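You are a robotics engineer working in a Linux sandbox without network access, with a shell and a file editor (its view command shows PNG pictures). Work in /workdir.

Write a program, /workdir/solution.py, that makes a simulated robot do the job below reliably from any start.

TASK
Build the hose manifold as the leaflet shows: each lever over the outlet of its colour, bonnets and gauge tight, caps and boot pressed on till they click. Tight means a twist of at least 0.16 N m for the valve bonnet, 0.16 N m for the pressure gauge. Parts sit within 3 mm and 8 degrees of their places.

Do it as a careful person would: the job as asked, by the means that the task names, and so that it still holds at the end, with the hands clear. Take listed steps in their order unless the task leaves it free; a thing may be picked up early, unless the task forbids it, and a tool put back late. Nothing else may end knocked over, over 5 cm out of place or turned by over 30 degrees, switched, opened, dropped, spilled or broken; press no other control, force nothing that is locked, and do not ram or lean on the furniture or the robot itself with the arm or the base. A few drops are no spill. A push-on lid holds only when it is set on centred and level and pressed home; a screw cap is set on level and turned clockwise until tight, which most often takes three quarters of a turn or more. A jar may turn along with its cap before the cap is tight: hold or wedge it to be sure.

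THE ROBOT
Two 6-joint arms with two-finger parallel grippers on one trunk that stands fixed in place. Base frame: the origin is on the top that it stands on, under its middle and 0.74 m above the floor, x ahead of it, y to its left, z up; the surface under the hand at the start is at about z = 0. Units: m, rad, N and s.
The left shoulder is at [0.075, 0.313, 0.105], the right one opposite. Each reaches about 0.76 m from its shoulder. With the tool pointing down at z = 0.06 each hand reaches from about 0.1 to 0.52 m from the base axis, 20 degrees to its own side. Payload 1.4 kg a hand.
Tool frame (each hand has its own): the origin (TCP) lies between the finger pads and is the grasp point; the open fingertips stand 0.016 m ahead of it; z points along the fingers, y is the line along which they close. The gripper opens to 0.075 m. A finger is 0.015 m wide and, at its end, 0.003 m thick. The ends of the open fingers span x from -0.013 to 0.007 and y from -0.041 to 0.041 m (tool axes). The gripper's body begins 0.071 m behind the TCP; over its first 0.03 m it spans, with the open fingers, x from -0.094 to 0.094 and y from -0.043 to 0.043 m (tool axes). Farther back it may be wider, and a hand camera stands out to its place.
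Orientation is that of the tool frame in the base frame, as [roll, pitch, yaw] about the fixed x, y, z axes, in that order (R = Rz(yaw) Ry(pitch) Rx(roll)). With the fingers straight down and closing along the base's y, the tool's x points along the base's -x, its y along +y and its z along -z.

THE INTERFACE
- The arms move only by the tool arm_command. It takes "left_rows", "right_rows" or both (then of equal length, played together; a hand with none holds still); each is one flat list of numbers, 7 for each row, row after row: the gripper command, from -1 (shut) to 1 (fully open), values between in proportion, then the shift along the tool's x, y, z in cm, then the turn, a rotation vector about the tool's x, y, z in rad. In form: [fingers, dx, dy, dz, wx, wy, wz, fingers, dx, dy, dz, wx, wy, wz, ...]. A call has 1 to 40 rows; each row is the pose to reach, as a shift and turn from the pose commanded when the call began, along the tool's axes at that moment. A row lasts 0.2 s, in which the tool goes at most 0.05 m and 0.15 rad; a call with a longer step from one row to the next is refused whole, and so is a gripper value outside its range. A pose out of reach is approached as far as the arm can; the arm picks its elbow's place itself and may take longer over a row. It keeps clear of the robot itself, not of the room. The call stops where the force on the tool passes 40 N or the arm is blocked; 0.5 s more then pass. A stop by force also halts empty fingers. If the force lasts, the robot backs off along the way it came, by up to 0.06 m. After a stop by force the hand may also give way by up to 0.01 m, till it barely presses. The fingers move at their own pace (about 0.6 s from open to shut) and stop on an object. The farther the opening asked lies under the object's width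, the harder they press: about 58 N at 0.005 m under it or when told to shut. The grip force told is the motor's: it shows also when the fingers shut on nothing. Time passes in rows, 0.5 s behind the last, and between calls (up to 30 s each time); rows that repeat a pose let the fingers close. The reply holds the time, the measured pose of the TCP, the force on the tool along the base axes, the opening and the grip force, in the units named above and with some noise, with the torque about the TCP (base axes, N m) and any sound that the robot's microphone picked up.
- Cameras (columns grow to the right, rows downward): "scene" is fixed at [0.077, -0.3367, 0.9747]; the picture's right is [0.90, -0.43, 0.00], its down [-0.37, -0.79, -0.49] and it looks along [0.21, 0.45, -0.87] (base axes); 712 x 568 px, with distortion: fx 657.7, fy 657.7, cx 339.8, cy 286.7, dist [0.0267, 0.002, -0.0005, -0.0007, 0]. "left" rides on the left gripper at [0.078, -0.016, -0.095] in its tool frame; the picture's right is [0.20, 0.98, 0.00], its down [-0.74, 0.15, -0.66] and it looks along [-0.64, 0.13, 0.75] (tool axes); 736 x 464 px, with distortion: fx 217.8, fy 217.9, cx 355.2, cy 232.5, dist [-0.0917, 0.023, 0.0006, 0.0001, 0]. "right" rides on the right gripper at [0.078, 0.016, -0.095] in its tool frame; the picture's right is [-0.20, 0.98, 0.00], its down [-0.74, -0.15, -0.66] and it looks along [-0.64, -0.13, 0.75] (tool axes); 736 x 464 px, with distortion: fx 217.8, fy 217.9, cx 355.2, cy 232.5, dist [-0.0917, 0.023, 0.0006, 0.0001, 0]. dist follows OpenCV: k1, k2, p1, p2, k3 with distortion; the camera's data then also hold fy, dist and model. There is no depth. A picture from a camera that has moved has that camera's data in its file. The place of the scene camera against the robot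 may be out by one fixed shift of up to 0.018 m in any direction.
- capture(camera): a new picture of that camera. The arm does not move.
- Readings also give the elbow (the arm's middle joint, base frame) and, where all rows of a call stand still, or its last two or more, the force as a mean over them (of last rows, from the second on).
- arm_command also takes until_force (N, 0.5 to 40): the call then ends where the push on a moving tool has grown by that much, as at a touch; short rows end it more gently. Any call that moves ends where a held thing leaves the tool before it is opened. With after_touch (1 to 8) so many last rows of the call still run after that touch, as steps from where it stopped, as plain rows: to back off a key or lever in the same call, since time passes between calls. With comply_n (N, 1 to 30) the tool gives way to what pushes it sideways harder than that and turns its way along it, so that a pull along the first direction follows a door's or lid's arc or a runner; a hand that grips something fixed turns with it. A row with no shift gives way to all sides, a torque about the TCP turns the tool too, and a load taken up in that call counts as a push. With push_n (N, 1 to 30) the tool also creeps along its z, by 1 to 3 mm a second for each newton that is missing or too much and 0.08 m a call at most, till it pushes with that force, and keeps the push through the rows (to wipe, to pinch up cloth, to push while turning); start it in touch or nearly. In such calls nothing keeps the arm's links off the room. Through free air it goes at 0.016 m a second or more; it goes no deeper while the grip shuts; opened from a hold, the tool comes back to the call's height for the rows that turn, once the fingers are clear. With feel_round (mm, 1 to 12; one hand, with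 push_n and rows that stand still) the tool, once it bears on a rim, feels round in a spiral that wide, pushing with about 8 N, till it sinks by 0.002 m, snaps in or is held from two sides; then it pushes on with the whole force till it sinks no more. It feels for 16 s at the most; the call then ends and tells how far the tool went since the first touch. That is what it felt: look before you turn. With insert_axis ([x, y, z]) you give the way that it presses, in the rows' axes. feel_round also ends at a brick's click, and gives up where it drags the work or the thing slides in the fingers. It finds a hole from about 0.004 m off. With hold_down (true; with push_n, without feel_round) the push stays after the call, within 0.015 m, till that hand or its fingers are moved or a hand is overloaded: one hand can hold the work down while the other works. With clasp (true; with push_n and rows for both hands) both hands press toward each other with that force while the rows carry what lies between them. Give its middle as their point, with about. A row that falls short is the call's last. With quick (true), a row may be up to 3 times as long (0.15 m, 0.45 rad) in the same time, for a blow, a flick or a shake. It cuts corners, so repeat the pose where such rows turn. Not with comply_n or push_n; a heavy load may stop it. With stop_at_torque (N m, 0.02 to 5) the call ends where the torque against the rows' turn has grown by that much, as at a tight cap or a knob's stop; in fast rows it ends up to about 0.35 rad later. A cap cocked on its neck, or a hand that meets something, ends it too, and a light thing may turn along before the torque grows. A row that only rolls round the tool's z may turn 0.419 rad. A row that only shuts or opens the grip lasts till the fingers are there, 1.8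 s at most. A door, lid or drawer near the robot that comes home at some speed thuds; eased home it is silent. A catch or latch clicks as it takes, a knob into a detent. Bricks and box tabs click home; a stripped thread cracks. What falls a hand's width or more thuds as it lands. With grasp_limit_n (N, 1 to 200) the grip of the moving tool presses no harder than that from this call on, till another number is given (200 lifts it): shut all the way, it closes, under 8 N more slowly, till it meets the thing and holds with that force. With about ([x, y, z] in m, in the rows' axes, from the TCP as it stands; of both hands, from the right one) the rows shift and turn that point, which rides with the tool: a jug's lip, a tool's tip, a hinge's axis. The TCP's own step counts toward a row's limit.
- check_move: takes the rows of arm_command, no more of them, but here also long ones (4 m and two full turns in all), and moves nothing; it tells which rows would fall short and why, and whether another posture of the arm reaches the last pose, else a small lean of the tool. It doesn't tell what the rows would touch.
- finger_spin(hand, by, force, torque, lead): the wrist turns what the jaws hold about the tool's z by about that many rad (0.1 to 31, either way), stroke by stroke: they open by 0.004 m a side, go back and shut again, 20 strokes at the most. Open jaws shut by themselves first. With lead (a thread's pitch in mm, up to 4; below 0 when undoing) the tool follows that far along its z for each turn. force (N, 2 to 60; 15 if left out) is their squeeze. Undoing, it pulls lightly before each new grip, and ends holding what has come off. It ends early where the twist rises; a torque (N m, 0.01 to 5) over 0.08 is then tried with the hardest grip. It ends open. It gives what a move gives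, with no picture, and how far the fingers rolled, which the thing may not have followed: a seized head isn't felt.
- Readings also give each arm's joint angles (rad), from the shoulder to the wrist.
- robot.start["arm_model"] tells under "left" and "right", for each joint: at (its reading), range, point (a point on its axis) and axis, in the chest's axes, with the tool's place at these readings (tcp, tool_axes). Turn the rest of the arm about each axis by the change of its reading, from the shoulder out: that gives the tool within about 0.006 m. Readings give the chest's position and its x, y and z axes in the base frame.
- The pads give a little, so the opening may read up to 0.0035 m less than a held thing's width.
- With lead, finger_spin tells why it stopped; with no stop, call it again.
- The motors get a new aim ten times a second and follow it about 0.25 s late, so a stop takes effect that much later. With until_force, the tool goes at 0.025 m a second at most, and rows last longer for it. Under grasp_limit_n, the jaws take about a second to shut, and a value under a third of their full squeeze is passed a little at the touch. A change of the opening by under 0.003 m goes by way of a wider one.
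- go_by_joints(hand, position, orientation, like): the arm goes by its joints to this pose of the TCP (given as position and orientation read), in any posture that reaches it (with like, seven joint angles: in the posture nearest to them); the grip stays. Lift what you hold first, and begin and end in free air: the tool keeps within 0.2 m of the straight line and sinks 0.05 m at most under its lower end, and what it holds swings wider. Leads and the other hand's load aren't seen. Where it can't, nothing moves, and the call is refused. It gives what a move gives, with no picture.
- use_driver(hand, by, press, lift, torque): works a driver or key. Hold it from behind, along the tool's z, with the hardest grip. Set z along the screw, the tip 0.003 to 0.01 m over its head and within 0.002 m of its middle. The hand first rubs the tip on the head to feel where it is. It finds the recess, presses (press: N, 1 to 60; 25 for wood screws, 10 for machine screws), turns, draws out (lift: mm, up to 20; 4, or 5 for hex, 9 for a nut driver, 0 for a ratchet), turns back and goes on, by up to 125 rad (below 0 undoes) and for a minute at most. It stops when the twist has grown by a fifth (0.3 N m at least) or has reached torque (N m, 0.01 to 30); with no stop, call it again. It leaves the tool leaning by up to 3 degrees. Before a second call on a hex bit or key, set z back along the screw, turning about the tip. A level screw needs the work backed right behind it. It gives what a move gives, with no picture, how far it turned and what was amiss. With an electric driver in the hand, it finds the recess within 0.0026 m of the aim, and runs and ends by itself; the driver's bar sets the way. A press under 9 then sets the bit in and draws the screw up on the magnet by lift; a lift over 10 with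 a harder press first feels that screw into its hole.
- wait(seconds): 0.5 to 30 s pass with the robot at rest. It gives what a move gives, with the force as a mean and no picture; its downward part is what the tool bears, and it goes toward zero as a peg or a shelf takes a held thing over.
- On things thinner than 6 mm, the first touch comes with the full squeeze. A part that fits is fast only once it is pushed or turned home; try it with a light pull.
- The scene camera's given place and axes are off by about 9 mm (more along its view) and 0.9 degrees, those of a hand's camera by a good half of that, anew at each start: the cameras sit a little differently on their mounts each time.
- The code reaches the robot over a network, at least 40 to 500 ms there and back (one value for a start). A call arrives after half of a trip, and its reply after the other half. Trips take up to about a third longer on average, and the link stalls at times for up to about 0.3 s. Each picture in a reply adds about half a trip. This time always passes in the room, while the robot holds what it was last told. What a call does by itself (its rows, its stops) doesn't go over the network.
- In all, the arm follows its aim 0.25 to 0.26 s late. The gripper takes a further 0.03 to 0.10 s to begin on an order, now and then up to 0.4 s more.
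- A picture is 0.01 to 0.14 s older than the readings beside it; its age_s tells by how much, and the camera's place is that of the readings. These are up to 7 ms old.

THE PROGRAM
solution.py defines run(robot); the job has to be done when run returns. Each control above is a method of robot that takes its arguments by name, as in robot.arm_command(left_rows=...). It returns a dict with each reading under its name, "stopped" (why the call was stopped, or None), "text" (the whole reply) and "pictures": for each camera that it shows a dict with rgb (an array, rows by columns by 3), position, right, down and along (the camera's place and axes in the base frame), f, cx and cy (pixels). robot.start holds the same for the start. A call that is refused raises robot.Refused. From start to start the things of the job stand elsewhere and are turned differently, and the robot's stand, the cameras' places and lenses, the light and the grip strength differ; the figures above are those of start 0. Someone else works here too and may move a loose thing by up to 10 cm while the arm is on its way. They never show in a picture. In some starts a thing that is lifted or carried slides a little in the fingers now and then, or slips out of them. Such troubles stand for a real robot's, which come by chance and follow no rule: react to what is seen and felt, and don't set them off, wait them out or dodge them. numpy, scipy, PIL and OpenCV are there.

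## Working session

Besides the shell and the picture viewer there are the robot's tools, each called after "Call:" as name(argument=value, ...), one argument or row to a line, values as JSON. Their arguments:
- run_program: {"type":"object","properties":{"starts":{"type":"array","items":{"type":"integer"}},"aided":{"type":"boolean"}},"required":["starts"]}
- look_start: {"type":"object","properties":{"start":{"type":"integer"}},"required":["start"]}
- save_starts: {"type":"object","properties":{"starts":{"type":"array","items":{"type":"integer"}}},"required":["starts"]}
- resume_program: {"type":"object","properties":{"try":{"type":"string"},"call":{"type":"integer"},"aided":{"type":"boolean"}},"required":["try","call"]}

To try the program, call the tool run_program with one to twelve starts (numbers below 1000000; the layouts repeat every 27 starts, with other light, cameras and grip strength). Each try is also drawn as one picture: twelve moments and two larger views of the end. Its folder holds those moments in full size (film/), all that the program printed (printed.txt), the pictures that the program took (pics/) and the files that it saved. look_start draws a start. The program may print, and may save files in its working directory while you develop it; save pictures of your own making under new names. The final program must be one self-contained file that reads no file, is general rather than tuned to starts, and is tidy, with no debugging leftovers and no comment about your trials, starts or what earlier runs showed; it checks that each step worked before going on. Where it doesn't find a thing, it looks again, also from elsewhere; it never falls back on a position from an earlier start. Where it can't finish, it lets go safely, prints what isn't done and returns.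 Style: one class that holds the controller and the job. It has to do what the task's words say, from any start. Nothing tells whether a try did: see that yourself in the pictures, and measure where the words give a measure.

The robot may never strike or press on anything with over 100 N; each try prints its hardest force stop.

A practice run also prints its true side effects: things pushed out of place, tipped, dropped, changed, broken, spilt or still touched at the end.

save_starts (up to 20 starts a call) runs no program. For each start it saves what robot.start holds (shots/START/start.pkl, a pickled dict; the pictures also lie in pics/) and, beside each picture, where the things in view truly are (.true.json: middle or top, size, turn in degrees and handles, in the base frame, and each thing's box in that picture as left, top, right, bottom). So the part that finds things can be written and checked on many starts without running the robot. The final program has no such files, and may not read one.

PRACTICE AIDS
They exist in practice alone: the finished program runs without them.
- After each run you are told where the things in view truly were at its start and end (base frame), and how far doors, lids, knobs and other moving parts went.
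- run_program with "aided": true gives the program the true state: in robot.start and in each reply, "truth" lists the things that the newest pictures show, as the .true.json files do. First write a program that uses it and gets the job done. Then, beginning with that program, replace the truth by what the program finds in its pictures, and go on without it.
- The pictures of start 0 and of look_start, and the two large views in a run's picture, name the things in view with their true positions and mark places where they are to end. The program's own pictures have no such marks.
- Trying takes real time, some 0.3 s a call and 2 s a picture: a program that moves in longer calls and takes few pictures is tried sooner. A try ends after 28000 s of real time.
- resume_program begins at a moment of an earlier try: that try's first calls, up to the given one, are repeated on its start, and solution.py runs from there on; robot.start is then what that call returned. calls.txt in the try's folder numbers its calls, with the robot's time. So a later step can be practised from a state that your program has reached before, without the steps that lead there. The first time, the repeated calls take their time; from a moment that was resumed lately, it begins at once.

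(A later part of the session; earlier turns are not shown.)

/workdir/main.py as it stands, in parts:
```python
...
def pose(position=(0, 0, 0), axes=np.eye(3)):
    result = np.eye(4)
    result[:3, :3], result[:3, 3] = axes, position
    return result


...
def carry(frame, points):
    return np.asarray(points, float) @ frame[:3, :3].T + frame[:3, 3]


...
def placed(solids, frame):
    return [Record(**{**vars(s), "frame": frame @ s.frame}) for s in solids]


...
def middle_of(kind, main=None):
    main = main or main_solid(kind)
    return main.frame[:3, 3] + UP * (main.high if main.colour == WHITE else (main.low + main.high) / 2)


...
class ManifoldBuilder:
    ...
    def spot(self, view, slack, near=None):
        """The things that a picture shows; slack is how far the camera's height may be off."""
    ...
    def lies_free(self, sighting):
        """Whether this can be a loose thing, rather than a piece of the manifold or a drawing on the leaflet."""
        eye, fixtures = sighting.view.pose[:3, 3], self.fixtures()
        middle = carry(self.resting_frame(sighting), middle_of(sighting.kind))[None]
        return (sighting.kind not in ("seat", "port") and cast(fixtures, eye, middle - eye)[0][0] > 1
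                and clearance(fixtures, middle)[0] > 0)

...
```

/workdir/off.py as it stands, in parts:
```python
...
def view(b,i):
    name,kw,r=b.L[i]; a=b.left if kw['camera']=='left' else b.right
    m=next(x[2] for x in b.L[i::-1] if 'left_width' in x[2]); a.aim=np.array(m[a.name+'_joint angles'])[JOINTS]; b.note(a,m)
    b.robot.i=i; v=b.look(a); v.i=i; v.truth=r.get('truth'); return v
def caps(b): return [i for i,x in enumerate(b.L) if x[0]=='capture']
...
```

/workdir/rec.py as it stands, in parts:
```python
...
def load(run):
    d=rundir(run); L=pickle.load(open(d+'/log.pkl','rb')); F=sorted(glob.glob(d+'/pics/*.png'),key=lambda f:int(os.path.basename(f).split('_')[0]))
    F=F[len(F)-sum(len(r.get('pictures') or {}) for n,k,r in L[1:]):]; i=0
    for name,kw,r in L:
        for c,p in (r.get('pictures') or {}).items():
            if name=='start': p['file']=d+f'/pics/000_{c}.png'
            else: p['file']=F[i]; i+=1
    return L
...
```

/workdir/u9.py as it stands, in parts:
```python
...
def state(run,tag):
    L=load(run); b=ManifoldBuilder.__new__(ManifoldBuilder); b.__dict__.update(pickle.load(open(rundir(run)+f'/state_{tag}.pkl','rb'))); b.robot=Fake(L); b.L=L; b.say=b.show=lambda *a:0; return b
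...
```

```bash
cd /workdir; sed -n 400,821p src/e_job.py
```

```text
            hand = self.grasp_poses(grasp, frame)[0]
            if self.room_for(arm, hand, grasp.opening, self.obstacles(arm, thing.middle, but=thing)) < min(0.001, grasp.room / 4):
                self.say("   no room") #D
                return False
            if not self.glide(arm, moved(hand, UP * 0.016), rest=2):
                return False
            if self.sees(self.look(arm), thing):
                break
            self.say("   look2 failed") #D
        sighting = thing.sightings[-1] #D
        self.say("   look2", (self.resting_frame(sighting) - frame)[:3, 3], "%.2f" % sighting.score, "depth z %.1f" % (1000 * sighting.frame[2, 3])) #D
        hand, in_hand = self.grasp_poses(grasp, self.close_frame(thing, 0.0, 0.0035))
        if part.grip:
            self.steer(arm, hand[:3, 3], 0.001, height_tolerance=0.0012)
        for _ in range(0 if part.grip else 2):
            self.steer(arm, hand[:3, 3] - self.dip_drift(arm, 0.007), 0.001, height_tolerance=0.002)
            self.touch_down(arm)
            arm.touches.append(Record(q=arm.q, slope=None))
            hand, in_hand = self.grasp_poses(grasp, self.close_frame(thing, self.tip_height(arm), 0.001))
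            self.say("   TOUCH %s %.1f" % (arm.name, 1000 * self.tip_height(arm)), "r %.2f" % norm((hand[:3, 3] - arm.base)[:2]), (hand - self.tip(arm))[:3, 3]) #D
            if norm((hand - self.tip(arm))[:2, 3]) < 0.003:
                break
        in_hand = inv(self.tip(arm)) @ hand @ in_hand
        in_hand[1, 3] -= carry(in_hand, (grasp.along, 0, part.grip))[1]
        self.grip(arm, thing.kind, in_hand, grasp.along)
        self.things = [other for other in self.things if norm(other.middle - thing.middle) > 0.02]
        self.tried.clear()
        self.glide(arm, moved(self.tip(arm), UP * 0.03), rest=2)
        self.see_held(self.look(arm), depth=0.0015 if part.grip else 0.0004)
        return True

    def close_frame(self, thing, table, doubt):
        """Where a thing rests by its last sighting, on a table at about that height. The flatter the camera looks at
        it, the more its size in the picture counts instead."""
        sighting = thing.sightings[-1]
        middle = carry(sighting.frame, middle_of(thing.kind))
        steepness = (sighting.view.pose[2, 3] - middle[2]) / sighting.distance
        by_size = np.clip(middle[2] - thing.middle[2], -0.008, 0.008)
        return self.resting_frame(sighting, table + (by_size - table) / (1 + (0.0025 * steepness / doubt) ** 2))

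    def sees(self, view, thing):
        return any(shown is thing for shown in self.update_map(view, thing.middle))

    def grip(self, arm, kind, in_hand, along=0.0):
        width = HANDLE_WIDTH if along else PARTS[kind].width
        self.rest(arm, 0)
        self.say("   width", arm.width, in_hand[:3, 3]) #D
        if not -0.001 < arm.width - width < 0.002:
            self.rest(arm, self.opening_for(kind))
            raise Trouble(f"the fingers did not get hold of the {kind}")
        arm.held = Record(kind=kind, frame=in_hand, width=arm.width, along=along, lay=self.tip(arm) @ in_hand)

    def let_go(self, arm, opening):
        arm.held = None
        self.rest(arm, opening)

    def put_down(self, arm):
        kind, frame = arm.held.kind, self.free_place(arm)
        self.say("put down", kind, frame[:3, 3], "%.0f" % np.degrees(wrap(bearing(frame[:3, 0]) - bearing(self.left.base - frame[:3, 3]))), frame[:3, 2]) #D
        self.fly(arm, moved(frame, UP * 0.03) @ inv(arm.held.frame))
        self.see_held(self.look(arm))
        self.glide(arm, moved(frame, UP * 0.008) @ inv(arm.held.frame), 0.008)
        self.touch_down(arm)
        self.enter_thing(kind, moved(frame, (self.tip(arm) @ arm.held.frame - frame)[:3, 3] * [1, 1, 0]), 10)
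        self.let_go(arm, self.opening_for(kind))
        self.glide(arm, moved(self.tip(arm), UP * 0.05))

    # ---------------------------------------------------------------- mounting

    def see_held(self, view, depth=0.0, blockers=()):
        """Fits the held thing anew. Its distance from the camera shows badly, so unless it has slid down in the
        fingers, that changes only by about depth."""
        held, tip = view.arm.held, self.tip(view.arm)
        frame, solids, heading = tip @ held.frame, shape_of(held.kind), 0.03 * ("lever" in held.kind)
        ray = unit(frame[:3, 3] - view.pose[:3, 3])
        across = unit(np.cross(ray, UP))
        near, score = fit(view, solids, frame, [0.001, 0.001, depth, 0.02, 0.02, heading], 4, blockers,
                          axes=np.c_[across, np.cross(ray, across), ray])
        if score < 0.6:
            slid, better = fit(view, solids, frame, [0.0007, 0.0007, 0.006, 0.1, 0.1, heading], 16, blockers,
                               pivot=(held.along, 0, PARTS[held.kind].grip))
            if better > score + 0.15:
                near, score = slid, better
                self.say("    SLID") #D
        self.say("    held %.2f" % score, (inv(tip) @ near)[:3, 3], "axis", near[:2, 2]) #D
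        self.show(view, solids, near, blockers) #D
        if score > 0.4:
            held.frame = inv(tip) @ near

    def see_station(self, view, station, blockers, search=5):
        frame, score = fit(view, station.solids, station.frame, [0.002, 0.002, 0, 0, 0, 0], search, blockers)
        self.show(view, station.solids, frame, blockers) #D
        self.say("    station %.2f" % score, (frame - station.frame)[:3, 3]) #D
        if score > 0.35:
            station.frame = frame

    def aim_at(self, station, search=5):
        """Looks at the held thing and at its place."""
        arm, view = self.left, self.look(self.left)
        self.see_held(view, blockers=placed(station.solids, station.frame))
        self.see_station(view, station, placed(SHAPES[arm.held.kind], self.tip(arm) @ arm.held.frame), search)

    def held_foot(self):
        return carry(self.tip(self.left), self.left.held.frame[:3, 3])

    def lower_to(self, station, height, heading):
        self.glide(self.left, self.holding(self.left.held.frame, station.frame[:3, 3] + UP * height, heading), 0.005)

    def lifts_off(self, height):
        """Lifts the held part's foot to about this height; False if something holds it down."""
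        arm = self.left
        self.dip(arm, self.held_foot()[2] - height)
        if self.held_foot()[2] > height - 0.0035:
            return True
        rise = -self.dip(arm, self.held_foot()[2] - height - 0.007)
        self.say("    pull %.1f" % (1000 * rise), self.reply["left_wrist_force"]) #D
        self.rest(arm)
        return rise > 0.003

    def thread_catches(self, station, heading):
        """Gives the held part a first twist, and tries with a pull whether its thread has caught."""
        arm, foot, hand = self.left, self.held_foot(), self.tip(self.left)
        self.follow(arm, self.joint_path(arm, [upright(foot - UP * 0.003, -angle) @ pose(-foot) @ hand
                                               for angle in np.linspace(0, FIRST_TWIST, 7)[1:]]))
        self.say("    twisted", self.held_foot() - foot, self.reply["left_wrist_force"]) #D
        height = PARTS[arm.held.kind].edges[-1] + 0.006
        if not self.lifts_off(height):
            return True
        self.lower_to(station, height, heading)
        return False

    def slide_held(self, rise):
        """Moves the estimate of the held part along the camera's line of sight, so that it comes higher by rise."""
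        arm, tip = self.left, self.tip(self.left)
        ray = self.held_foot() - (tip @ arm.mount)[:3, 3]
        arm.held.frame = inv(tip) @ moved(tip @ arm.held.frame, ray / ray[2] * rise)

    def pass_edge(self, station, edge, heading):
        """Works the held part's foot down past an edge, peck by peck, till it is through or its thread has caught.

        Where the part first stops on the edge, that tells how far from the camera it truly is."""
        arm, part = self.left, PARTS[self.left.held.kind]
        ahead, threaded = polar(bearing(-self.tip(arm)[:3, 0])), part.turns and edge == part.edges[-1]
        stop = None
        for attempt, (along, across) in enumerate(SEARCH):
            if self.held_foot()[2] < edge + 0.003:
                self.lifts_off(edge + 0.006)
            if attempt and edge == part.edges[0] and (attempt == 1 or stop > edge):
                self.slide_held(np.clip(edge - 0.0006 - stop, -0.003, 0.003))
            if attempt in (0, 1, 5):
                self.aim_at(station)
            goal = station.frame[:3, 3] + UP * edge + (along * ahead + across * np.cross(UP, ahead)) * MM
            self.steer(arm, goal - self.dip_drift(arm, 0.004), 0.0004, arm.held.frame[:3, 3])
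            self.dip(arm, self.held_foot()[2] - edge + 0.01, rows=4)
            stop = self.held_foot()[2]
            self.say("   peck %s %.0f" % (arm.held.kind, edge * 1000), attempt, (along, across), self.held_foot() - station.frame[:3, 3] - UP * edge, "lag", (arm.aim - arm.q)[1:2]) #D
            if not self.fast and norm((self.held_foot() - goal)[:2]) > 0.006:
                continue
            if threaded and stop < edge + 0.004 and self.thread_catches(station, heading):
                return
            if self.fast or not threaded and stop < edge - min(0.005, 0.6 * (edge - part.home)):
                return
        raise Trouble(f"the {arm.held.kind} would not go on")

    def bring(self, station, heading):
        """Brings the held part over its station."""
        arm, top = self.left, top_of(station.solids)
        self.fly(arm, self.holding(arm.held.frame, station.frame[:3, 3] + UP * (top + 0.014), heading))
        self.aim_at(station, search=8)
        if (self.tip(arm) @ arm.held.frame)[2, 2] < np.cos(rad(2.5)):
            self.lower_to(station, top + 0.009, heading)
        self.steer(arm, station.frame[:3, 3] + UP * (top + 0.007), 0.001, arm.held.frame[:3, 3], 0.002)

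    def set_on(self, station, heading):
        """Works the held part down onto its station."""
        part = PARTS[self.left.held.kind]
        for edge in part.edges:
            if self.held_foot()[2] > edge + 0.014:
                self.lower_to(station, edge + 0.005, heading)
            if self.held_foot()[2] > edge - 0.006:
                self.pass_edge(station, edge, heading)
        low = max(part.home, 0.08 - part.grip) + 0.002 * part.turns
        for _ in range(3):
            if self.held_foot()[2] > low + 0.004:
                self.lower_to(station, low, heading)
                self.say("    lowered", self.held_foot() - station.frame[:3, 3]) #D

    def screw(self, station, kind, free_turns):
        """Turns the part on a station clockwise, stroke by stroke, till it is tight; briskly for its free turns."""
        arm, part, opening = self.left, PARTS[kind], self.opening_for(kind) - 0.006
        obstacles, height = self.obstacles_round(station), self.held_foot()[2]
        sink = (height - part.home) / (2 * np.pi * part.turns)
        outward, turned, enough = bearing(station.frame[:3, 3] - arm.base), 0.0, 0.55
        self.let_go(arm, opening)

        def hand(angle, tilt):
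            above = max(height - sink * turned, part.home) + part.grip
            return hand_pose(station.frame[:3, 3] + UP * above, outward + angle, tilt)

        def angle_now():
            return wrap(bearing(-self.tip(arm)[:3, 0]) - outward)

        def strokes(first, last, step):
            return self.joint_path(arm, [hand(a, tilt) for a in np.linspace(first, last, int(abs(last - first) / step) + 2)[1:]])

        def stroke_end(side, tilt):
            blocked = (a for a in rad(np.arange(20, 61, 5)) if self.room_for(arm, hand(side * a, tilt), opening, obstacles, 0.004) < 0.006)
            return side * (next(blocked, rad(65)) - rad(5))

        tilt = max(rad([12, 17, 22, 27, 32]), key=lambda t: stroke_end(1, t) - stroke_end(-1, t) - t)
        most, least = stroke_end(1, tilt), stroke_end(-1, tilt)
        self.say("screw", kind, np.degrees(tilt), np.degrees(most), np.degrees(least)) #D
        self.glide(arm, hand(angle_now(), tilt), rest=0)
        while turned < 2 * np.pi * (part.turns + 1.5):
            self.follow(arm, strokes(angle_now(), most, 0.125), opening, rest=1)
            self.steer(arm, hand(most, tilt)[:3, 3], 0.002, height_tolerance=0.002, tries=2)
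            self.rest(arm, 0)
            if abs(arm.width - part.width) > 0.004:
                raise Trouble(f"the fingers lost the {kind}")
            start = angle_now()
            step = 0.12 if turned + start - least < 2 * np.pi * free_turns else 0.07
            if not self.follow(arm, strokes(start, least, step), rest=0, stop_at_torque=0.25) or self.twist() > 0.3:
                stop = angle_now()
                for extra in rad(np.arange(2, 13, 2)):
                    self.follow(arm, self.joint_path(arm, [hand(stop - extra, tilt)]))
                    self.say("    more %.2f" % self.twist(), "%.1f" % np.degrees(stop - angle_now())) #D
                    if self.twist() > enough:
                        self.say("   tight after %.2f turns" % ((turned + start - angle_now()) / 2 / np.pi)) #D
                        self.fast = True
                        return self.rest(arm)
                if self.twist() > 0.3:  # the fingers slip before the twist is that high
                    enough = max(enough - 0.08, 0.33)
            turned += max(start - angle_now(), 0.2)
            self.say("   stroke %.2f" % (turned / 2 / np.pi), "%.2f" % self.twist(), self.tip(arm)[:3, 3] - hand(least, tilt)[:3, 3]) #D
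            self.rest(arm, opening)
        raise Trouble(f"the {kind} does not tighten")

    def twist(self):
        return self.reply["left_torque"][2]

    def click_home(self, kind):
        point = carry(self.left.held.frame, (0, 0, PARTS[kind].grip))
        for force in (8, 13, 18, 23, 28):
            if not self.fast:
                self.press(self.left, force, point)
        if not self.fast:
            raise Trouble(f"the {kind} did not click")

    def square_plug(self, valve, heading):
        """Turns a plug till its flats lie along heading, as the width of a grip on them tells."""
        arm, place = self.left, valve.frame[:3, 3] + UP * 0.101
        tilt = next((t for t in rad(np.arange(8, 40, 3)) if all(self.joints_for(
            arm, hand_pose(place + UP * 0.01, heading + np.pi + a, t)) is not None for a in (-0.25, 0.25))), rad(40))
        way = -np.sign(wrap(heading - bearing(arm.base - place))) or 1

        def hand(angle, above=0.0):
            return hand_pose(valve.frame[:3, 3] + UP * (0.101 + above), heading + np.pi + angle, tilt)

        self.fly(arm, hand(0, 0.035), 0.03)
        self.see_station(self.look(arm), valve, (), 8)
        self.glide(arm, hand(0), 0.01)
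        for _ in range(10):
            self.steer(arm, hand(0)[:3, 3], 0.001, tries=4)
            self.rest(arm, 0)
            self.say("   flats", arm.width) #D
            self.truth("plug") #D
            if arm.width < 0.0074:
                self.rest(arm, 0.03)
                return
            self.glide(arm, hand(way * rad(26)))
            self.rest(arm, 0.03)
            self.glide(arm, hand(0), rest=2)
        raise Trouble("a plug would not turn")

    def swing_lever(self, valve, angle):
        """Pushes a lever, which points off its outlet by angle, round with the shut fingertips."""
        arm, outlet, side = self.left, bearing(-self.body[:3, 0]), np.sign(angle)

        def hand(angle, gap=0.0, height=0.093):
            place = carry(upright(valve.frame[:3, 3], outlet + angle), (0.056, side * (0.0173 + gap), height))
            return hand_pose(place, bearing(place - arm.base), rad(12))

        self.say("   swing %.1f" % np.degrees(angle)) #D
        self.fly(arm, hand(angle, 0.007, 0.13), 0)
        self.glide(arm, hand(angle, 0.007), 0.01)
        self.follow(arm, self.joint_path(arm, [hand(a) for a in np.linspace(angle, side * 0.03, int(abs(angle) / 0.07) + 3)]))
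        self.steer(arm, hand(0)[:3, 3], 0.001, height_tolerance=0.003, tries=3)
        self.glide(arm, hand(0, 0.006, 0.1), 0.005)
        self.glide(arm, hand(0, 0.006, 0.13))
        valve.heading = outlet

    def fit_on(self, view, station, kind):
        """How clearly a picture shows a part on a station, and where."""
        solids, home, fixed, found = shape_of(kind), PARTS[kind].home, self.fixtures(), []
        self.see_station(view, station, placed(solids, upright(station.frame[:3, 3] + UP * home, station.heading)))
        own = placed(station.solids, station.frame)
        for height in np.arange(home, top_of(station.solids) + 0.003, 0.009):
            frame, edges = fit(view, solids, upright(station.frame[:3, 3] + UP * height, station.heading),
                               [0.0004, 0.0004, 0.004, 0, 0, 0.1 * ("lever" in kind)], 6, own)
            colour = colour_match(view, solids, frame, own + fixed[:1])[0]
            found.append((edges + 0.3 * colour - 2 * abs(frame[2, 3] - home), frame))
        score, frame = max(found, key=lambda f: f[0])
        self.show(view, solids, frame, own) #D
        self.say("  CHECK", kind, "%.2f" % score, frame[:3, 3] - station.frame[:3, 3] - UP * home, "heading %.1f" % np.degrees(wrap(bearing(frame[:3, 0]) - station.heading)), "fast" * self.fast, " ".join("%.2f" % f[0] for f in found)) #D
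        return score, frame

    def seen_on(self, station, kind):
        """Where a part stands on a station; None if it isn't there, seen from three sides."""
        arm, foot = self.left, station.frame[:3, 3]
        for aside in rad([0, 35, -35]):
            if aside or norm(self.tip(arm)[:2, 3] - foot[:2]) > 0.03 or self.tip(arm)[2, 3] < 0.11:
                self.fly(arm, hand_pose(foot + UP * TRAVEL_HEIGHT, bearing(foot - arm.base) + aside, rad(10)), WIDEST)
            score, frame = self.fit_on(self.look(arm), station, kind)
            self.truth(kind.split()[-1]) #D
            if score > 0.6:
                return frame
        return None

    def take_again(self, station, kind, frame):
        """Grips a part that stands on its station but isn't home; returns which way it points."""
        arm, part, foot = self.left, PARTS[kind], frame[:3, 3]
        for tilt in rad(np.arange(11, 33, 3)):
            in_hand = inv(hand_pose(UP * max(part.grip, 0.003), np.pi, tilt))
            heading, room = self.mounting_heading(kind, in_hand, station)
            if room > (AMPLE_ROOM if tilt < rad(28) else LEAST_ROOM):
                hand = self.holding(in_hand, foot, heading)
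                self.fly(arm, moved(hand, UP * 0.04), self.opening_for(kind))
                self.glide(arm, hand, 0.01)
                self.steer(arm, hand[:3, 3], 0.001)
                self.grip(arm, kind, in_hand)
                self.see_held(self.look(arm), 0.0015, placed(station.solids, station.frame))
                return heading
        raise Trouble(f"the {kind} is out of reach")

    # ---------------------------------------------------------------- the job

    def mount(self, kind, station, frame):
        """Puts a part in its place. If it already stands on its station, frame tells where."""
        arm, part = self.left, PARTS[kind]
        if frame is None:
            self.fast = False
            if "lever" in kind:
                station.heading = self.lever_heading(kind, station)
                self.square_plug(station, station.heading)
            heading = self.fetch(kind, station)
            self.bring(station, heading)
        else:
            heading = self.take_again(station, kind, frame)
        self.set_on(station, heading)
        if part.turns:
            self.screw(station, kind, part.turns - 0.5 if frame is None else 0)
        if part.clicks:
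            self.click_home(kind)
        self.let_go(arm, self.opening_for(kind))
        self.glide(arm, moved(self.tip(arm), UP * 0.045), 0.01)

    def free_hands(self):
        """Lifts the hands clear after a mishap, and puts down what they hold."""
        for arm in self.arms:
            try:
                if not arm.held and arm.opening == 0:
                    self.rest(arm, min(arm.width + 0.02, WIDEST))
                self.rise(arm)
                if arm.held:
                    self.put_down(arm)
            except (Trouble, self.robot.Refused) as trouble:
                print(f"{arm.name} hand: {trouble}")
                self.say("TROUBLE freeing", trouble) #D

    def install(self, kind, station):
        """Mounts a part, again and again till it is seen to sit right."""
        part, frame, outlet, self.station = PARTS[kind], None, bearing(-self.body[:3, 0]), station
        for _ in range(7):
            try:
                if "lever" in kind and frame is not None and frame[2, 3] < part.home + part.proud:
                    self.swing_lever(station, wrap(bearing(frame[:3, 0]) - outlet))
                else:
                    self.mount(kind, station, frame)
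            except (Trouble, self.robot.Refused) as trouble:
                print(f"{kind}: {trouble}")
                self.say("TROUBLE", trouble) #D
                self.free_hands()
                if self.left.held or self.right.held:
                    break
            frame = self.seen_on(station, kind)
            if frame is None or frame[2, 3] > part.home + part.proud or ((part.turns or part.clicks) and not self.fast):
                continue
            if "lever" not in kind or abs(wrap(bearing(frame[:3, 0]) - outlet)) < rad(3):
                station.solids = station.solids + placed(shape_of(kind), upright(UP * part.home, np.pi))
                station.done.append(kind)
                return
        raise DeadEnd(f"the {kind} could not be mounted")

    def steps(self):
        """The leaflet's steps in their order, the farthest valve first."""
        valves = sorted(self.valves, key=lambda valve: -norm(valve.frame[:3, 3] - self.left.base))
        return [*product(("plug", "ring", "bonnet"), valves), ("gauge", self.port), ("boot", self.port),
                *product(["collar"], valves), *((valve.name + " lever", valve) for valve in valves), *product(["cap"], valves)]

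    def build(self):
        """Does the job, or as much of it as can be done in order, and leaves the hands clear."""
        steps = None
        try:
            self.survey()
            steps = self.steps()
            while steps:
                self.install(*steps[0])
                steps.pop(0)
            print("The manifold is built.")
        except (Trouble, DeadEnd, self.robot.Refused) as trouble:
            left = "all of the job" if steps is None else ", ".join(f"{kind} ({station.name})" for kind, station in steps)
            print(f"Stopped, as {trouble}. Not done: {left}.")
            self.free_hands()
        for arm in self.arms:
            try:
                self.park(arm)
            except (Trouble, self.robot.Refused) as trouble:
                print(f"{arm.name} hand: {trouble}")


def run(robot):
    ManifoldBuilder(robot).build()
```

```bash
cd /workdir; cat rec.py; cat vw.py; cat u9.py; cat w9.py; cat fin.py
```

```text
import pickle,numpy as np,cv2,glob,os,sys,time
np.set_printoptions(precision=4,suppress=True,linewidth=200)
class Rec:
    """Proxy that logs every call (pictures without pixels)."""
    def __init__(s,robot): s.r=robot; s.start=robot.start; s.Refused=robot.Refused; s.log=[('start',{},s.strip(robot.start))]; s.lags=[]
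    def strip(s,r): return {k:({c:{a:b for a,b in p.items() if a!='rgb'} for c,p in v.items()} if k=='pictures' else v) for k,v in r.items()}
    def __getattr__(s,name):
        def f(**kw):
            r=getattr(s.r,name)(**kw); s.log.append((name,kw,s.strip(r))); return r
        return f
    def save(s): pickle.dump(s.log,open('log.pkl','wb')); pickle.dump(s.lags,open('lags.pkl','wb'))
def rundir(run):
    """'-' = newest, '12.5' = call 12 start 5, '-.5' = newest call, start 5"""
    run=str(run); n,_,k=run.partition('.')
    if n=='-': n=sorted(glob.glob('/workdir/runs/*'))[-1].split('/')[-1][:3]
    return sorted(glob.glob(f'/workdir/runs/{int(n):03d}_*'+(f'start{k}' if k else '')))[0]
def load(run):
    d=rundir(run); L=pickle.load(open(d+'/log.pkl','rb')); F=sorted(glob.glob(d+'/pics/*.png'),key=lambda f:int(os.path.basename(f).split('_')[0]))
    F=F[len(F)-sum(len(r.get('pictures') or {}) for n,k,r in L[1:]):]; i=0
    for name,kw,r in L:
        for c,p in (r.get('pictures') or {}).items():
            if name=='start': p['file']=d+f'/pics/000_{c}.png'
            else: p['file']=F[i]; i+=1
    return L
def pixels(p):
    if 'rgb' not in p: p['rgb']=np.ascontiguousarray(cv2.imread(p['file'])[...,::-1])
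    return p
def mont(ims,out='/workdir/v/a.png',cols=2,labels=None,scale=1):
    ims=[cv2.resize(np.ascontiguousarray(i[...,::-1]),None,fx=scale,fy=scale,interpolation=cv2.INTER_CUBIC if scale>1 else cv2.INTER_AREA) for i in ims]
    H=max(i.shape[0] for i in ims);W=max(i.shape[1] for i in ims)
    ims=[cv2.copyMakeBorder(i,0,H-i.shape[0],0,W-i.shape[1],0) for i in ims]
    for k,i in enumerate(ims): cv2.putText(i,str(labels[k] if labels else k),(4,14),0,0.45,(0,255,255),1)
    ims+=[ims[0]*0]*(-len(ims)%cols)
    cv2.imwrite(out,np.vstack([np.hstack(ims[k:k+cols]) for k in range(0,len(ims),cols)]))
def devclass(Base):
    import main
    class D(Base):
        def say(s,*a):
            f=lambda x: '['+' '.join('%.1f'%(1000*k) for k in x)+']' if isinstance(x,np.ndarray) else '%.4g'%x if isinstance(x,float) else str(x)
            print(len(s.robot.log)+s.__dict__.get('base',0)-1,*map(f,a),file=OUT,flush=True)
            if a[0]=='TROUBLE':
                s.troubles=s.__dict__.get('troubles',0)+1
                if s.troubles>=MAXT[0]: raise Abort()
            if s.reply['time']>MAXT[1]: MAXT[1]=1e9; raise Abort()
        def show(s,view,solids,frame,blockers=()):
            SHOW.append((len(s.robot.log)-1,main.outline(view,solids,frame,blockers)[1].astype(np.float32)))
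        def keep(s,tag):
            for v in s.shots: v.image=v.colours=v.open=None
            d={k:v for k,v in s.__dict__.items() if k!='robot'}; d['base']=len(s.robot.log)+s.__dict__.get('base',0)-1
            pickle.dump(d,open(f'state_{tag}.pkl','wb')); s.say('== checkpoint',tag)
        def truth(s,name):
            T=[t for t in s.robot.log[-1][2].get('truth') or [] if name in t['name']]; p=s.tip(s.left)[:3,3]
            if T: t=min(T,key=lambda t:np.linalg.norm(t['centre']-p)); s.say('    TRUTH',name,t['centre'],t.get('yaw'),t.get('tilt'),t['foot_top_z'])
    return D
class Abort(Exception): pass
SHOW=[]; OUT=None; MAXT=[3,1e9]
def start(robot,state=None):
    global OUT
    import main
    OUT=open('out.txt','w'); robot=Rec(robot); D=devclass(main.ManifoldBuilder)
    if state is None: return D(robot)
    b=D.__new__(D); b.__dict__.update(pickle.load(open(rundir(state[0])+f'/state_{state[1]}.pkl','rb'))); b.robot=robot; robot.log[0][1]['base']=b.base; b.troubles=0; b.__dict__.setdefault('tried',[]); return b
def finish(b):
    b.robot.save(); pickle.dump(SHOW,open('show.pkl','wb'))
def whole(robot,state=None,only=None,limit=1500,troubles=3,seconds=4000,prep=None):
    """The job, going on with the other stations after a failure, with a checkpoint after each step."""
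    import main,traceback,shutil
    MAXT[:]=troubles,seconds
    b=start(robot,state); shutil.copy(main.__file__,'main_copy.txt'); failed=[]; t0=time.time()
    try:
        if state is None: b.survey(); b.keep('survey')
        if prep: prep(b)
        for kind,st in b.steps():
            if kind in st.done or st.name in failed: continue
            if only and not only(kind,st): continue
            if len(b.robot.log)>limit: b.say('LIMIT'); break
            b.say('=====',kind,st.name,'t=%.0f real=%.0f'%(b.reply['time'],time.time()-t0))
            try: b.install(kind,st); b.keep(kind.split()[-1]+'_'+st.name)
            except (main.Trouble,main.DeadEnd) as e: b.say('FAILED',kind,st.name,e); failed.append(st.name)
            finish(b)
        if 'truth' in b.robot.start:
            f=b.valves[1].frame[:3,3]; b.fly(b.left,main.hand_pose(f*[0.9,1,1]+[0,0,0.2],main.bearing(f-b.left.base),0.2),0.075); T=b.robot.capture(camera='left')['truth']
            B=next(t for t in T if 'body' in t['name']); F=np.linalg.inv(main.upright(np.array(B['centre'])*[1,1,0],np.radians(B['yaw']+90)))
            b.say('FINAL',' '.join('%s(%.0f,%.0f,%.0f%s%s)'%(t['name'].split()[-1],*main.carry(F,t['centre'])*1000,',y%.0f'%np.degrees(main.wrap(np.radians(t['yaw']-B['yaw']))) if 'lever' in t['name'] else '',',t%d'%t['tilt'] if t['tilt']>2 else '') for t in sorted(T,key=lambda t:t['name']) if t['centre'][2]>0.06))
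        for a in b.arms: b.park(a)
        b.say('END',failed,'t=%.0f real=%.0f'%(b.reply['time'],time.time()-t0))
    except Abort: b.say('ABORT','t=%.0f'%b.reply['time'])
    except Exception: b.say('CRASH',traceback.format_exc())
    finally: finish(b)
def hardest(robot,port=True,valve=True,**kw):
    """one valve and the port, with the worst placed parts"""
    import main
    B=main.ManifoldBuilder; plan=B.plan; drag=B.drag
    def hard(b,t):
        r=min(np.linalg.norm((t.middle-a.base)[:2]) for a in b.arms); return max((r-0.4)/0.28,(0.25-r)/0.16,(0.2-np.linalg.norm(t.middle[:2]))/0.1)
    def ok(b,t):
        T=[o for o in b.things if o.kind==t.kind and o.support>0.7] or [t]
        if any(o.support>=10 and len(o.sightings)<3 for o in T): return t.support>=10 and len(t.sightings)<3
        return t is max(T,key=lambda o:hard(b,o))
    B.plan=lambda b,T,st: plan(b,[t for t in T if ok(b,t)],st)
    B.drag=lambda b,t,a: ok(b,t) and drag(b,t,a)
    steps=B.steps
    def some(b):
        c=max((t for t in b.things if 'lever' in t.kind),key=lambda t:hard(b,t)).kind.split()[0]
        return [(k,s) for k,s in steps(b) if s.name==c and valve or s.name=='port' and port]
    B.steps=some; whole(robot,**kw)
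def tipping(robot,**kw):
    """tips parts over on purpose, then mounts just those"""
    import main
    B=main.ManifoldBuilder; plan,drag,steps,install,stances=B.plan,B.drag,B.steps,B.install,main.stances; others=[]
    ok=lambda t: all(np.linalg.norm(t.middle-o)>0.015 for o in others)
    B.plan=lambda b,T,st: plan(b,[t for t in T if ok(t)],st)
    B.drag=lambda b,t,a: ok(t) and drag(b,t,a)
    B.steps=lambda b:[(k,s) for k,s in steps(b) if k in('plug','ring','bonnet') and s is b.valves[1] or k=='gauge']
    def inst(b,kind,st):
        if kind!='ring':
            b.station=st; b.unsteady.add(kind); T=sorted((t for t in b.things if t.kind==kind and t.support>0.7),key=lambda t:abs(np.linalg.norm(t.middle-b.left.base)-0.33))
            others[:]=[t.middle for t in T[1:]]; b.mounting_heading=lambda *a:(0,-1)
            for angle in (90,180)[:1 if kind=='plug' else 2]:
                main.stances=lambda k,f:[main.tipped(k,s*angle) for s in (1,-1)]
                for _ in range(3):
                    try:
                        g=b.plan([max((t for t in b.things if t.kind==kind and ok(t)),key=lambda t:t.support)],st)
                        if g is None: b.say('no grasp to tip'); break
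                        if b.pick(g): b.put_down(g.arm); break
                    except main.Trouble as e: b.say('TROUBLE tipping',e); break
            main.stances=stances; del b.mounting_heading
            b.things=[t for t in b.things if t.kind!=kind or not ok(t)]; b.say('-- tipped')
            for v in b.tour(b.left,9):
                S=[t for t in b.update_map(v) if t.kind==kind and ok(t)]
                if S: b.say('   seen',*['%s %.0f %.2f'%((t.middle*1000).round(),np.degrees(np.arccos(t.frame[2,2])),t.sightings[-1].score) for t in S])
                if any(t.support>1.2 for t in S): break
            b.truth(kind)
        install(b,kind,st)
    B.install=inst; whole(robot,**kw)
def sync(b,forget=None):
    for a in b.arms: b.note(a,b.robot.start); b.note(a,b.robot.start); a.in_step=False; a.parked=False; a.aim=a.q
    b.things=[t for t in b.things if t.kind!=forget]
"""vw.py RUN.K:call[:x,y,half] ... -> raw pictures with overlays"""
from rec import *
ims=[];lab=[];cache={}
cols=int(sys.argv[1]); W=1440//cols
for a in sys.argv[2:]:
    r,i,*roi=a.split(':')
    if r not in cache: cache[r]=load(r),pickle.load(open(rundir(r)+'/show.pkl','rb'))
    L,S=cache[r]; base=L[0][1].get('base',0); i=min((j for j,x in enumerate(L) if x[0]=='capture'),key=lambda j:abs(j+base-int(i)))
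    im=pixels(list(L[i][2]['pictures'].values())[0])['rgb']; P=[p for j,p in S if j==i and len(p)]; x=y=0
    if roi:
        v=eval(roi[0]); cx,cy,h=v if not np.isscalar(v) else (*((P[0].max(0)+P[0].min(0))/2 if P else (360,195)),v)
        x=int(np.clip(cx-h,0,736-2*h)); y=int(np.clip(cy-h,0,464-2*h)); im=im[y:y+2*h,x:x+2*h]
    sc=W/im.shape[1]; im=cv2.resize(im,None,fx=sc,fy=sc,interpolation=cv2.INTER_CUBIC if sc>1 else cv2.INTER_AREA)
    for k,px in enumerate(P):
        for p in px: cv2.circle(im,tuple(int(k) for k in np.round(((p-[x,y]+.5)*sc-.5)*16)),6,[(255,0,255),(0,255,255),(0,255,0)][k%3],-1,cv2.LINE_AA,4)
    ims.append(im); lab.append(f'{r}:{i+base}')
mont(ims,cols=cols,labels=lab)
from off import *
def state(run,tag):
    L=load(run); b=ManifoldBuilder.__new__(ManifoldBuilder); b.__dict__.update(pickle.load(open(rundir(run)+f'/state_{tag}.pkl','rb'))); b.robot=Fake(L); b.L=L; b.say=b.show=lambda *a:0; return b
if __name__=='__main__':
  ims=[]
  for run,tag,i,P in (('35.50','survey',65,(.5125,.7738)),('35.33','plug_green',114,(.619,.641)),('35.47','plug_blue',88,(.61,.55)),('35.48','plug_blue',92,(.176,.448)),('35.49','plug_blue',94,(.346,.654)),('35.34','survey',68,(.1595,.3315))):
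    b=state(run,tag); v=view(b,i); t=min(b.things,key=lambda t:norm(t.middle[:2]-P)); S=SHAPES[t.kind][:2]; items=[(S,t.frame)]
    for search in (6,20):
        f,e=fit(v,S,t.frame,[0.01,0.01,0.004,0.012,0.012,0],search,pivot=middle_of(t.kind)); print(run,search,'%.2f'%e,(1000*(f-t.frame)[:3,3]).round(1),np.round(colour_match(v,S,f),2))
    px=project(v,t.middle); roi=(px[0]-60,px[1]-60,120,120); ims.append(draw(v,items+[(S,f,'',())],2,roi))
    ims.append(draw(Record(image=PAL[v.colours].astype(np.float32),open=v.open),[],2,roi,mask=True))
  mont(ims,cols=6)
from u9 import *
b=state('40.41','lever_blue'); V=[view(b,i) for i in (898,904,939,963,1017,1019,1022,1024,1029,1057)]; ims=[]
f0=upright((0.083,-0.034,0),rad(86))@ON_EDGE@pose((0,0,0)); f0=upright((0.0951,0.0265,0),rad(86))@pose(-carry(ON_EDGE,middle_of('yellow lever'))*[1,1,0])@ON_EDGE
for name,(hy,lo,hi,e) in dict(old=(9.3,2,13,'TB'),a=(7.5,0,15,'TB'),b=(8.3,0.3,14.7,'TB'),c=(9,0.5,14.5,'TBS'),d=(7.5,0.5,14.5,'TBS'),e=(8.5,1,14,'TBS')).items():
    S=lever_shape(BRASS)[:2]+[solid((27.3,hy),lo,hi,BRASS,at=(60.3,0,0),edges=e)]; out=[]
    for v in V:
        f,s=fit(v,S,f0,[0.01,0.01,0.004,0.012,0.012,0.2],8,pivot=middle_of('yellow lever')); out.append('%.2f/%.2f'%(s,colour_match(v,S,f)[0]))
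        if name in('old','b') and v.i in (963,1017,1019,1022):
            px=project(v,carry(f,(.04,0,.007))); ims.append(draw(v,[(S,f)],3,(px[0]-55,px[1]-55,110,110)))
    print(name,*out)
mont(ims,cols=4)
"""main.py without its development lines"""
import sys
s=''.join(l for l in open('/workdir/main.py') if not l.rstrip().endswith('#D'))
compile(s,'x','exec'); open(sys.argv[1] if len(sys.argv)>1 else '/workdir/final.py','w').write(s)
```

View /workdir/v/a.png

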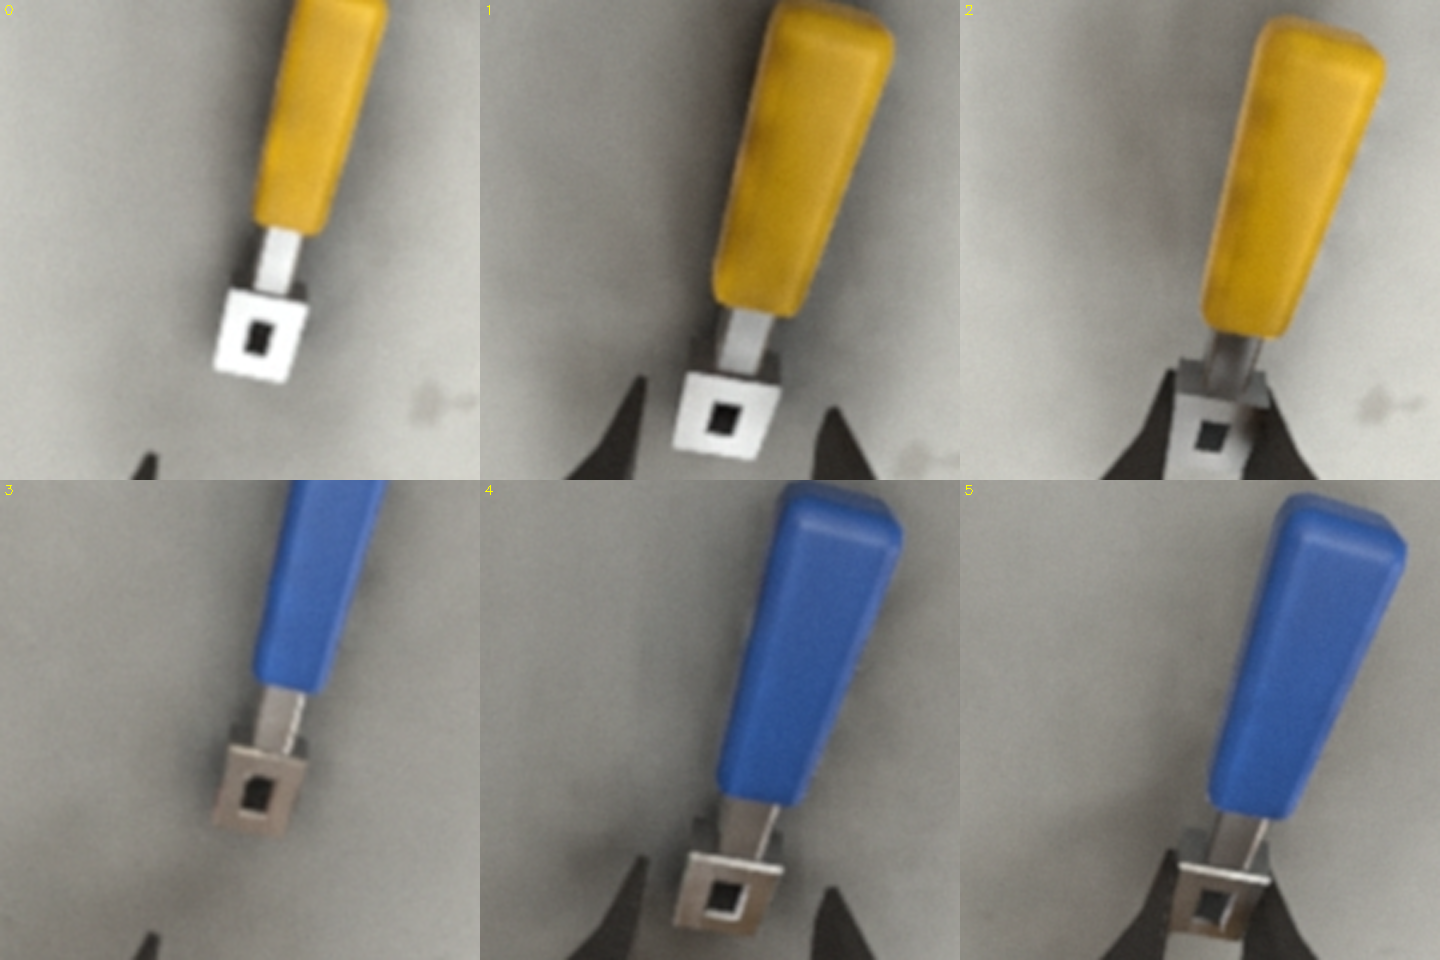

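```bash
cd /workdir; export OMP_NUM_THREADS=1 OPENBLAS_NUM_THREADS=1; cat off.py; cat > x1.py <<'E'
from rec import *
for run,name in (('41.41','yellow'),('38.89','green'),('41.41','blue')):
    L=load(run); base=L[0][1].get('base',0); last=None
    for i,(n,k,r) in enumerate(L):
        for t in r.get('truth') or []:
            if name in t['name'] and 'lever' in t['name']:
                s=str({k:v for k,v in t.items() if k not in('box','name')})
                key=tuple(np.round(np.array(t['centre'])*500))
                if key!=last: print(run,i+base,s[:260])
                last=key
E
python3 x1.py | awk 'NR%1==0' | cut -c1-260 | head -50
```

```text
from main import *
from rec import *
class Fake:
    def __init__(s,L): s.L=L; s.start=L[0][2]; s.i=0
    def capture(s,camera): r=s.L[s.i][2]; pixels(r['pictures'][camera]); return r
def builder(run):
    L=load(run); b=ManifoldBuilder(Fake(L)); b.L=L; b.say=b.show=lambda *a:0; return b
def view(b,i):
    name,kw,r=b.L[i]; a=b.left if kw['camera']=='left' else b.right
    m=next(x[2] for x in b.L[i::-1] if 'left_width' in x[2]); a.aim=np.array(m[a.name+'_joint angles'])[JOINTS]; b.note(a,m)
    b.robot.i=i; v=b.look(a); v.i=i; v.truth=r.get('truth'); return v
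def caps(b): return [i for i,x in enumerate(b.L) if x[0]=='capture']
def draw(v,items,sc=1,roi=None,mask=False):
    im=v.image.copy()
    if mask: im[~v.open]=im[~v.open]*0.5+[0,60,60]
    if roi is not None:
        x,y,w,h=[int(k) for k in roi]; x=int(np.clip(x,0,736-w));y=int(np.clip(y,0,464-h)); im=im[y:y+h,x:x+w]
    else: x=y=0
    im=cv2.resize(im,None,fx=sc,fy=sc,interpolation=cv2.INTER_CUBIC).clip(0,255).astype(np.uint8)
    for it in items:
        px=outline(v,it[0],it[1],it[3] if len(it)>3 else ())[1]
        for p in px: cv2.circle(im,tuple(int(k) for k in np.round(((p-[x,y]+.5)*sc-.5)*16)),8,(255,0,255) if len(it)<4 else (0,255,255),-1,cv2.LINE_AA,4)
        if len(it)>2 and it[2] and len(px): cv2.putText(im,it[2],tuple(int(k) for k in ((px.max(0)-[x,y])*sc)),0,0.4,(0,0,255),1)
    return im
PAL=np.array([(128,128,128),(255,0,0),(220,170,0),(0,200,0),(0,0,255),(0,0,0),(255,255,255)],np.uint8)
def resumed(run,state):
    L=load(run); b=ManifoldBuilder.__new__(ManifoldBuilder); b.__dict__.update(pickle.load(open(rundir(state[0])+f'/state_{state[1]}.pkl','rb')))
    b.robot=Fake(L); b.L=L; b.say=b.show=lambda *a:0; return b
```

```bash
cd /workdir; export OMP_NUM_THREADS=1 OPENBLAS_NUM_THREADS=1; python3 - <<'E'
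from rec import *
L=load('41.41'); 
for t in L[1][2].get('truth') or L[0][2]['truth']: print(str(t)[:250])
E
grep -n "lever" runs/041_start41/out.txt | head -30
```

```text
{'name': 'manifold body', 'centre': [0.449, 0.231, 0.04], 'size': [0.25, 0.208, 0.08], 'yaw': -86.0, 'tilt': 0, 'foot_top_z': [0.0, 0.08]}
{'name': 'valve plug', 'centre': [0.419, 0.229, 0.068], 'size': [0.032, 0.032, 0.104], 'yaw': 94.0, 'tilt': 0, 'foot_top_z': [0.016, 0.12]}
{'name': 'gland ring', 'centre': [0.412, 0.323, 0.071], 'size': [0.032, 0.032, 0.014], 'yaw': 79.0, 'tilt': 0, 'foot_top_z': [0.064, 0.078]}
{'name': 'spacer collar', 'centre': [0.426, 0.134, 0.088], 'size': [0.027, 0.027, 0.009], 'yaw': -170.0, 'tilt': 0, 'foot_top_z': [0.084, 0.093]}
{'name': 'valve lever', 'centre': [0.416, -0.158, 0.008], 'size': [0.023, 0.102, 0.016], 'yaw': 128.0, 'tilt': 0, 'foot_top_z': [0.0, 0.016]}
{'name': 'valve plug', 'centre': [0.426, 0.134, 0.068], 'size': [0.032, 0.032, 0.104], 'yaw': -86.0, 'tilt': 0, 'foot_top_z': [0.016, 0.12]}
{'name': 'gland ring', 'centre': [0.419, 0.229, 0.071], 'size': [0.032, 0.032, 0.014], 'yaw': -27.0, 'tilt': 0, 'foot_top_z': [0.064, 0.078]}
{'name': 'spacer collar', 'centre': [0.411, 0.324, 0.088], 'size': [0.027, 0.027, 0.009], 'yaw': -78.0, 'tilt': 0, 'foot_top_z': [0.084, 0.093]}
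{'name': 'valve lever', 'centre': [0.093, 0.003, 0.011], 'size': [0.023, 0.102, 0.016], 'yaw': -96.0, 'tilt': 90, 'foot_top_z': [-0.001, 0.023]}
{'name': 'valve plug', 'centre': [0.411, 0.324, 0.068], 'size': [0.032, 0.032, 0.104], 'yaw': 171.0, 'tilt': 0, 'foot_top_z': [0.016, 0.12]}
{'name': 'gland ring', 'centre': [0.427, 0.134, 0.071], 'size': [0.032, 0.032, 0.014], 'yaw': 52.0, 'tilt': 0, 'foot_top_z': [0.064, 0.078]}
{'name': 'spacer collar', 'centre': [0.419, 0.229, 0.088], 'size': [0.027, 0.027, 0.009], 'yaw': -99.0, 'tilt': 0, 'foot_top_z': [0.084, 0.093]}
{'name': 'valve lever', 'centre': [0.389, 0.131, 0.099], 'size': [0.023, 0.102, 0.016], 'yaw': -86.0, 'tilt': 4, 'foot_top_z': [0.088, 0.11]}
{'name': 'valve bonnet', 'centre': [0.412, 0.324, 0.073], 'size': [0.052, 0.052, 0.022], 'yaw': -161.0, 'tilt': 0, 'foot_top_z': [0.062, 0.084]}
{'name': 'stem cap', 'centre': [0.457, -0.291, 0.007], 'size': [0.019, 0.019, 0.013], 'yaw': 31.0, 'tilt': 0, 'foot_top_z': [0.0, 0.013]}
{'name': 'valve bonnet', 'centre': [0.419, 0.229, 0.073], 'size': [0.052, 0.052, 0.022], 'yaw': 131.0, 'tilt': 0, 'foot_top_z': [0.062, 0.084]}
1:855 ===== yellow lever yellow t=1670 real=0
6:863 search yellow lever
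7:915 drag yellow lever left [94.8 25.5 11.1] [-24.9 2.3 0.0] [51.2 -403.5 -913.5]
14:924     TRUTH lever [0.091, 0.003, 0.012] -9 105 [-0.001, 0.026]
16:927 drag yellow lever left [94.4 24.7 11.1] [-24.9 2.2 0.0] [50.5 -403.6 -913.5]
18:929 pick yellow lever left [92.2 26.9 7.5] yaw -23 tilt 28 skew 0 room 5 relay
28:944 put down yellow lever [140.0 620.0 0.0] 0 [0.0 0.0 1000.0]
32:953 pick yellow lever left [124.1 555.8 7.5] yaw 0 tilt 10 skew 0 room 56 direct
48:977    peck yellow lever 120 0 (0, 0) [0.4 0.0 -8.4] lag [19.5]
53:989    peck yellow lever 111 0 (0, 0) [0.3 0.9 -7.4] lag [22.8]
56:993   CHECK yellow lever 0.85 [-0.1 0.1 -0.8] heading -1.1  0.85 0.80 0.59 0.44
57:993     TRUTH lever [0.382, 0.227, 0.097] 93 176 [0.086, 0.108]
58:993 == checkpoint lever_yellow
59:995 FINAL ring(-30,94,71) ring(-30,0,71) ring(-29,-95,71) collar(-30,-95,88) collar(-31,95,88) collar(-30,0,88) bonnet(-30,95,73) bonnet(-30,0,73) lever(-67,1,97,y179,t176) lever(-67,-96,99,y0,t4) plug(-30,0,68) plug(-30,-95,68) plug(-31,95,68)
```

```bash
cd /workdir; export OMP_NUM_THREADS=1 OPENBLAS_NUM_THREADS=1; ls runs | tail -14 | tr '\n' ' '; nproc; cat > x2.py <<'E'
from u9 import *
from multiprocessing import Pool
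def rise(v,kind,f):
    hub,neck,handle=SHAPES[kind]
    A,ea=fit(v,[handle],f,[0.002,0.002,0,0,0,0.05],0,placed([hub],f),pivot=middle_of(kind))
    B,eb=fit(v,[hub],A,[0.002,0.002,0,0,0,0],2,placed([neck,handle],A))
    ray=carry(inv(A),v.pose[:3,3])-[0,0,0.014]; d=(inv(A)@B)[1,3]; dist=norm(ray)
    sens=abs(ray[1])/norm(ray[1:])*0.002*v.focal[0]/dist
    return -1000*d*ray[2]/ray[1],sens,ea,eb,A,B
def job(a):
    run,tag,rng,only=a
    b=state(run,tag); out=[]; base=b.L[0][1].get('base',0)
    for t in b.things: pass
    for i in caps(b):
        if not rng[0]<=i+base<=rng[1]: continue
        v=view(b,i)
        for s in b.spot(v,0.003):
            if 'lever' in s.kind and (not only or only in s.kind) and s.frame[2,2]>.9 and s.score>.45 and b.lies_free(s):
                z,sens,ea,eb,A,B=rise(v,s.kind,s.frame)
                if sens>0.7: out.append((run,i+base,s.kind,z,sens,ea,eb))
    return out
if __name__=='__main__':
    runs=[d.split('start')[1] for d in glob.glob('runs/040_*')]
    J=[('40.'+k,'survey',(0,66),None) for k in runs]
    R=sum(Pool(4).map(job,J),[]); pickle.dump(R,open('v/x2.pkl','wb'))
    for lo,hi in ((.7,1),(1,1.3),(1.3,1.7),(1.7,9)):
        for c in ('green','yellow','blue'):
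            z=np.array([r[3] for r in R if lo<r[4]<=hi and c in r[2] and min(r[5:7])>.4])
            if len(z): print(lo,hi,c,len(z),'%.2f %.2f'%(z.mean(),z.std()),np.sort(z).round(1)[[0,-1]])
E
time python3 x2.py
```

```text
039_start117 040_start27 040_start29 040_start30 040_start31 040_start36 040_start38 040_start41 040_start42 040_start43 040_start45 040_start46 040_start82 041_start41 1
0.7 1 green 39 -1.28 0.89 [-3.2  0.5]
0.7 1 yellow 28 -1.67 0.74 [-3.   0.5]
0.7 1 blue 35 -1.68 0.60 [-3.6 -0.7]
real	3m0.195s
user	5m49.915s
sys	0m1.312s
```

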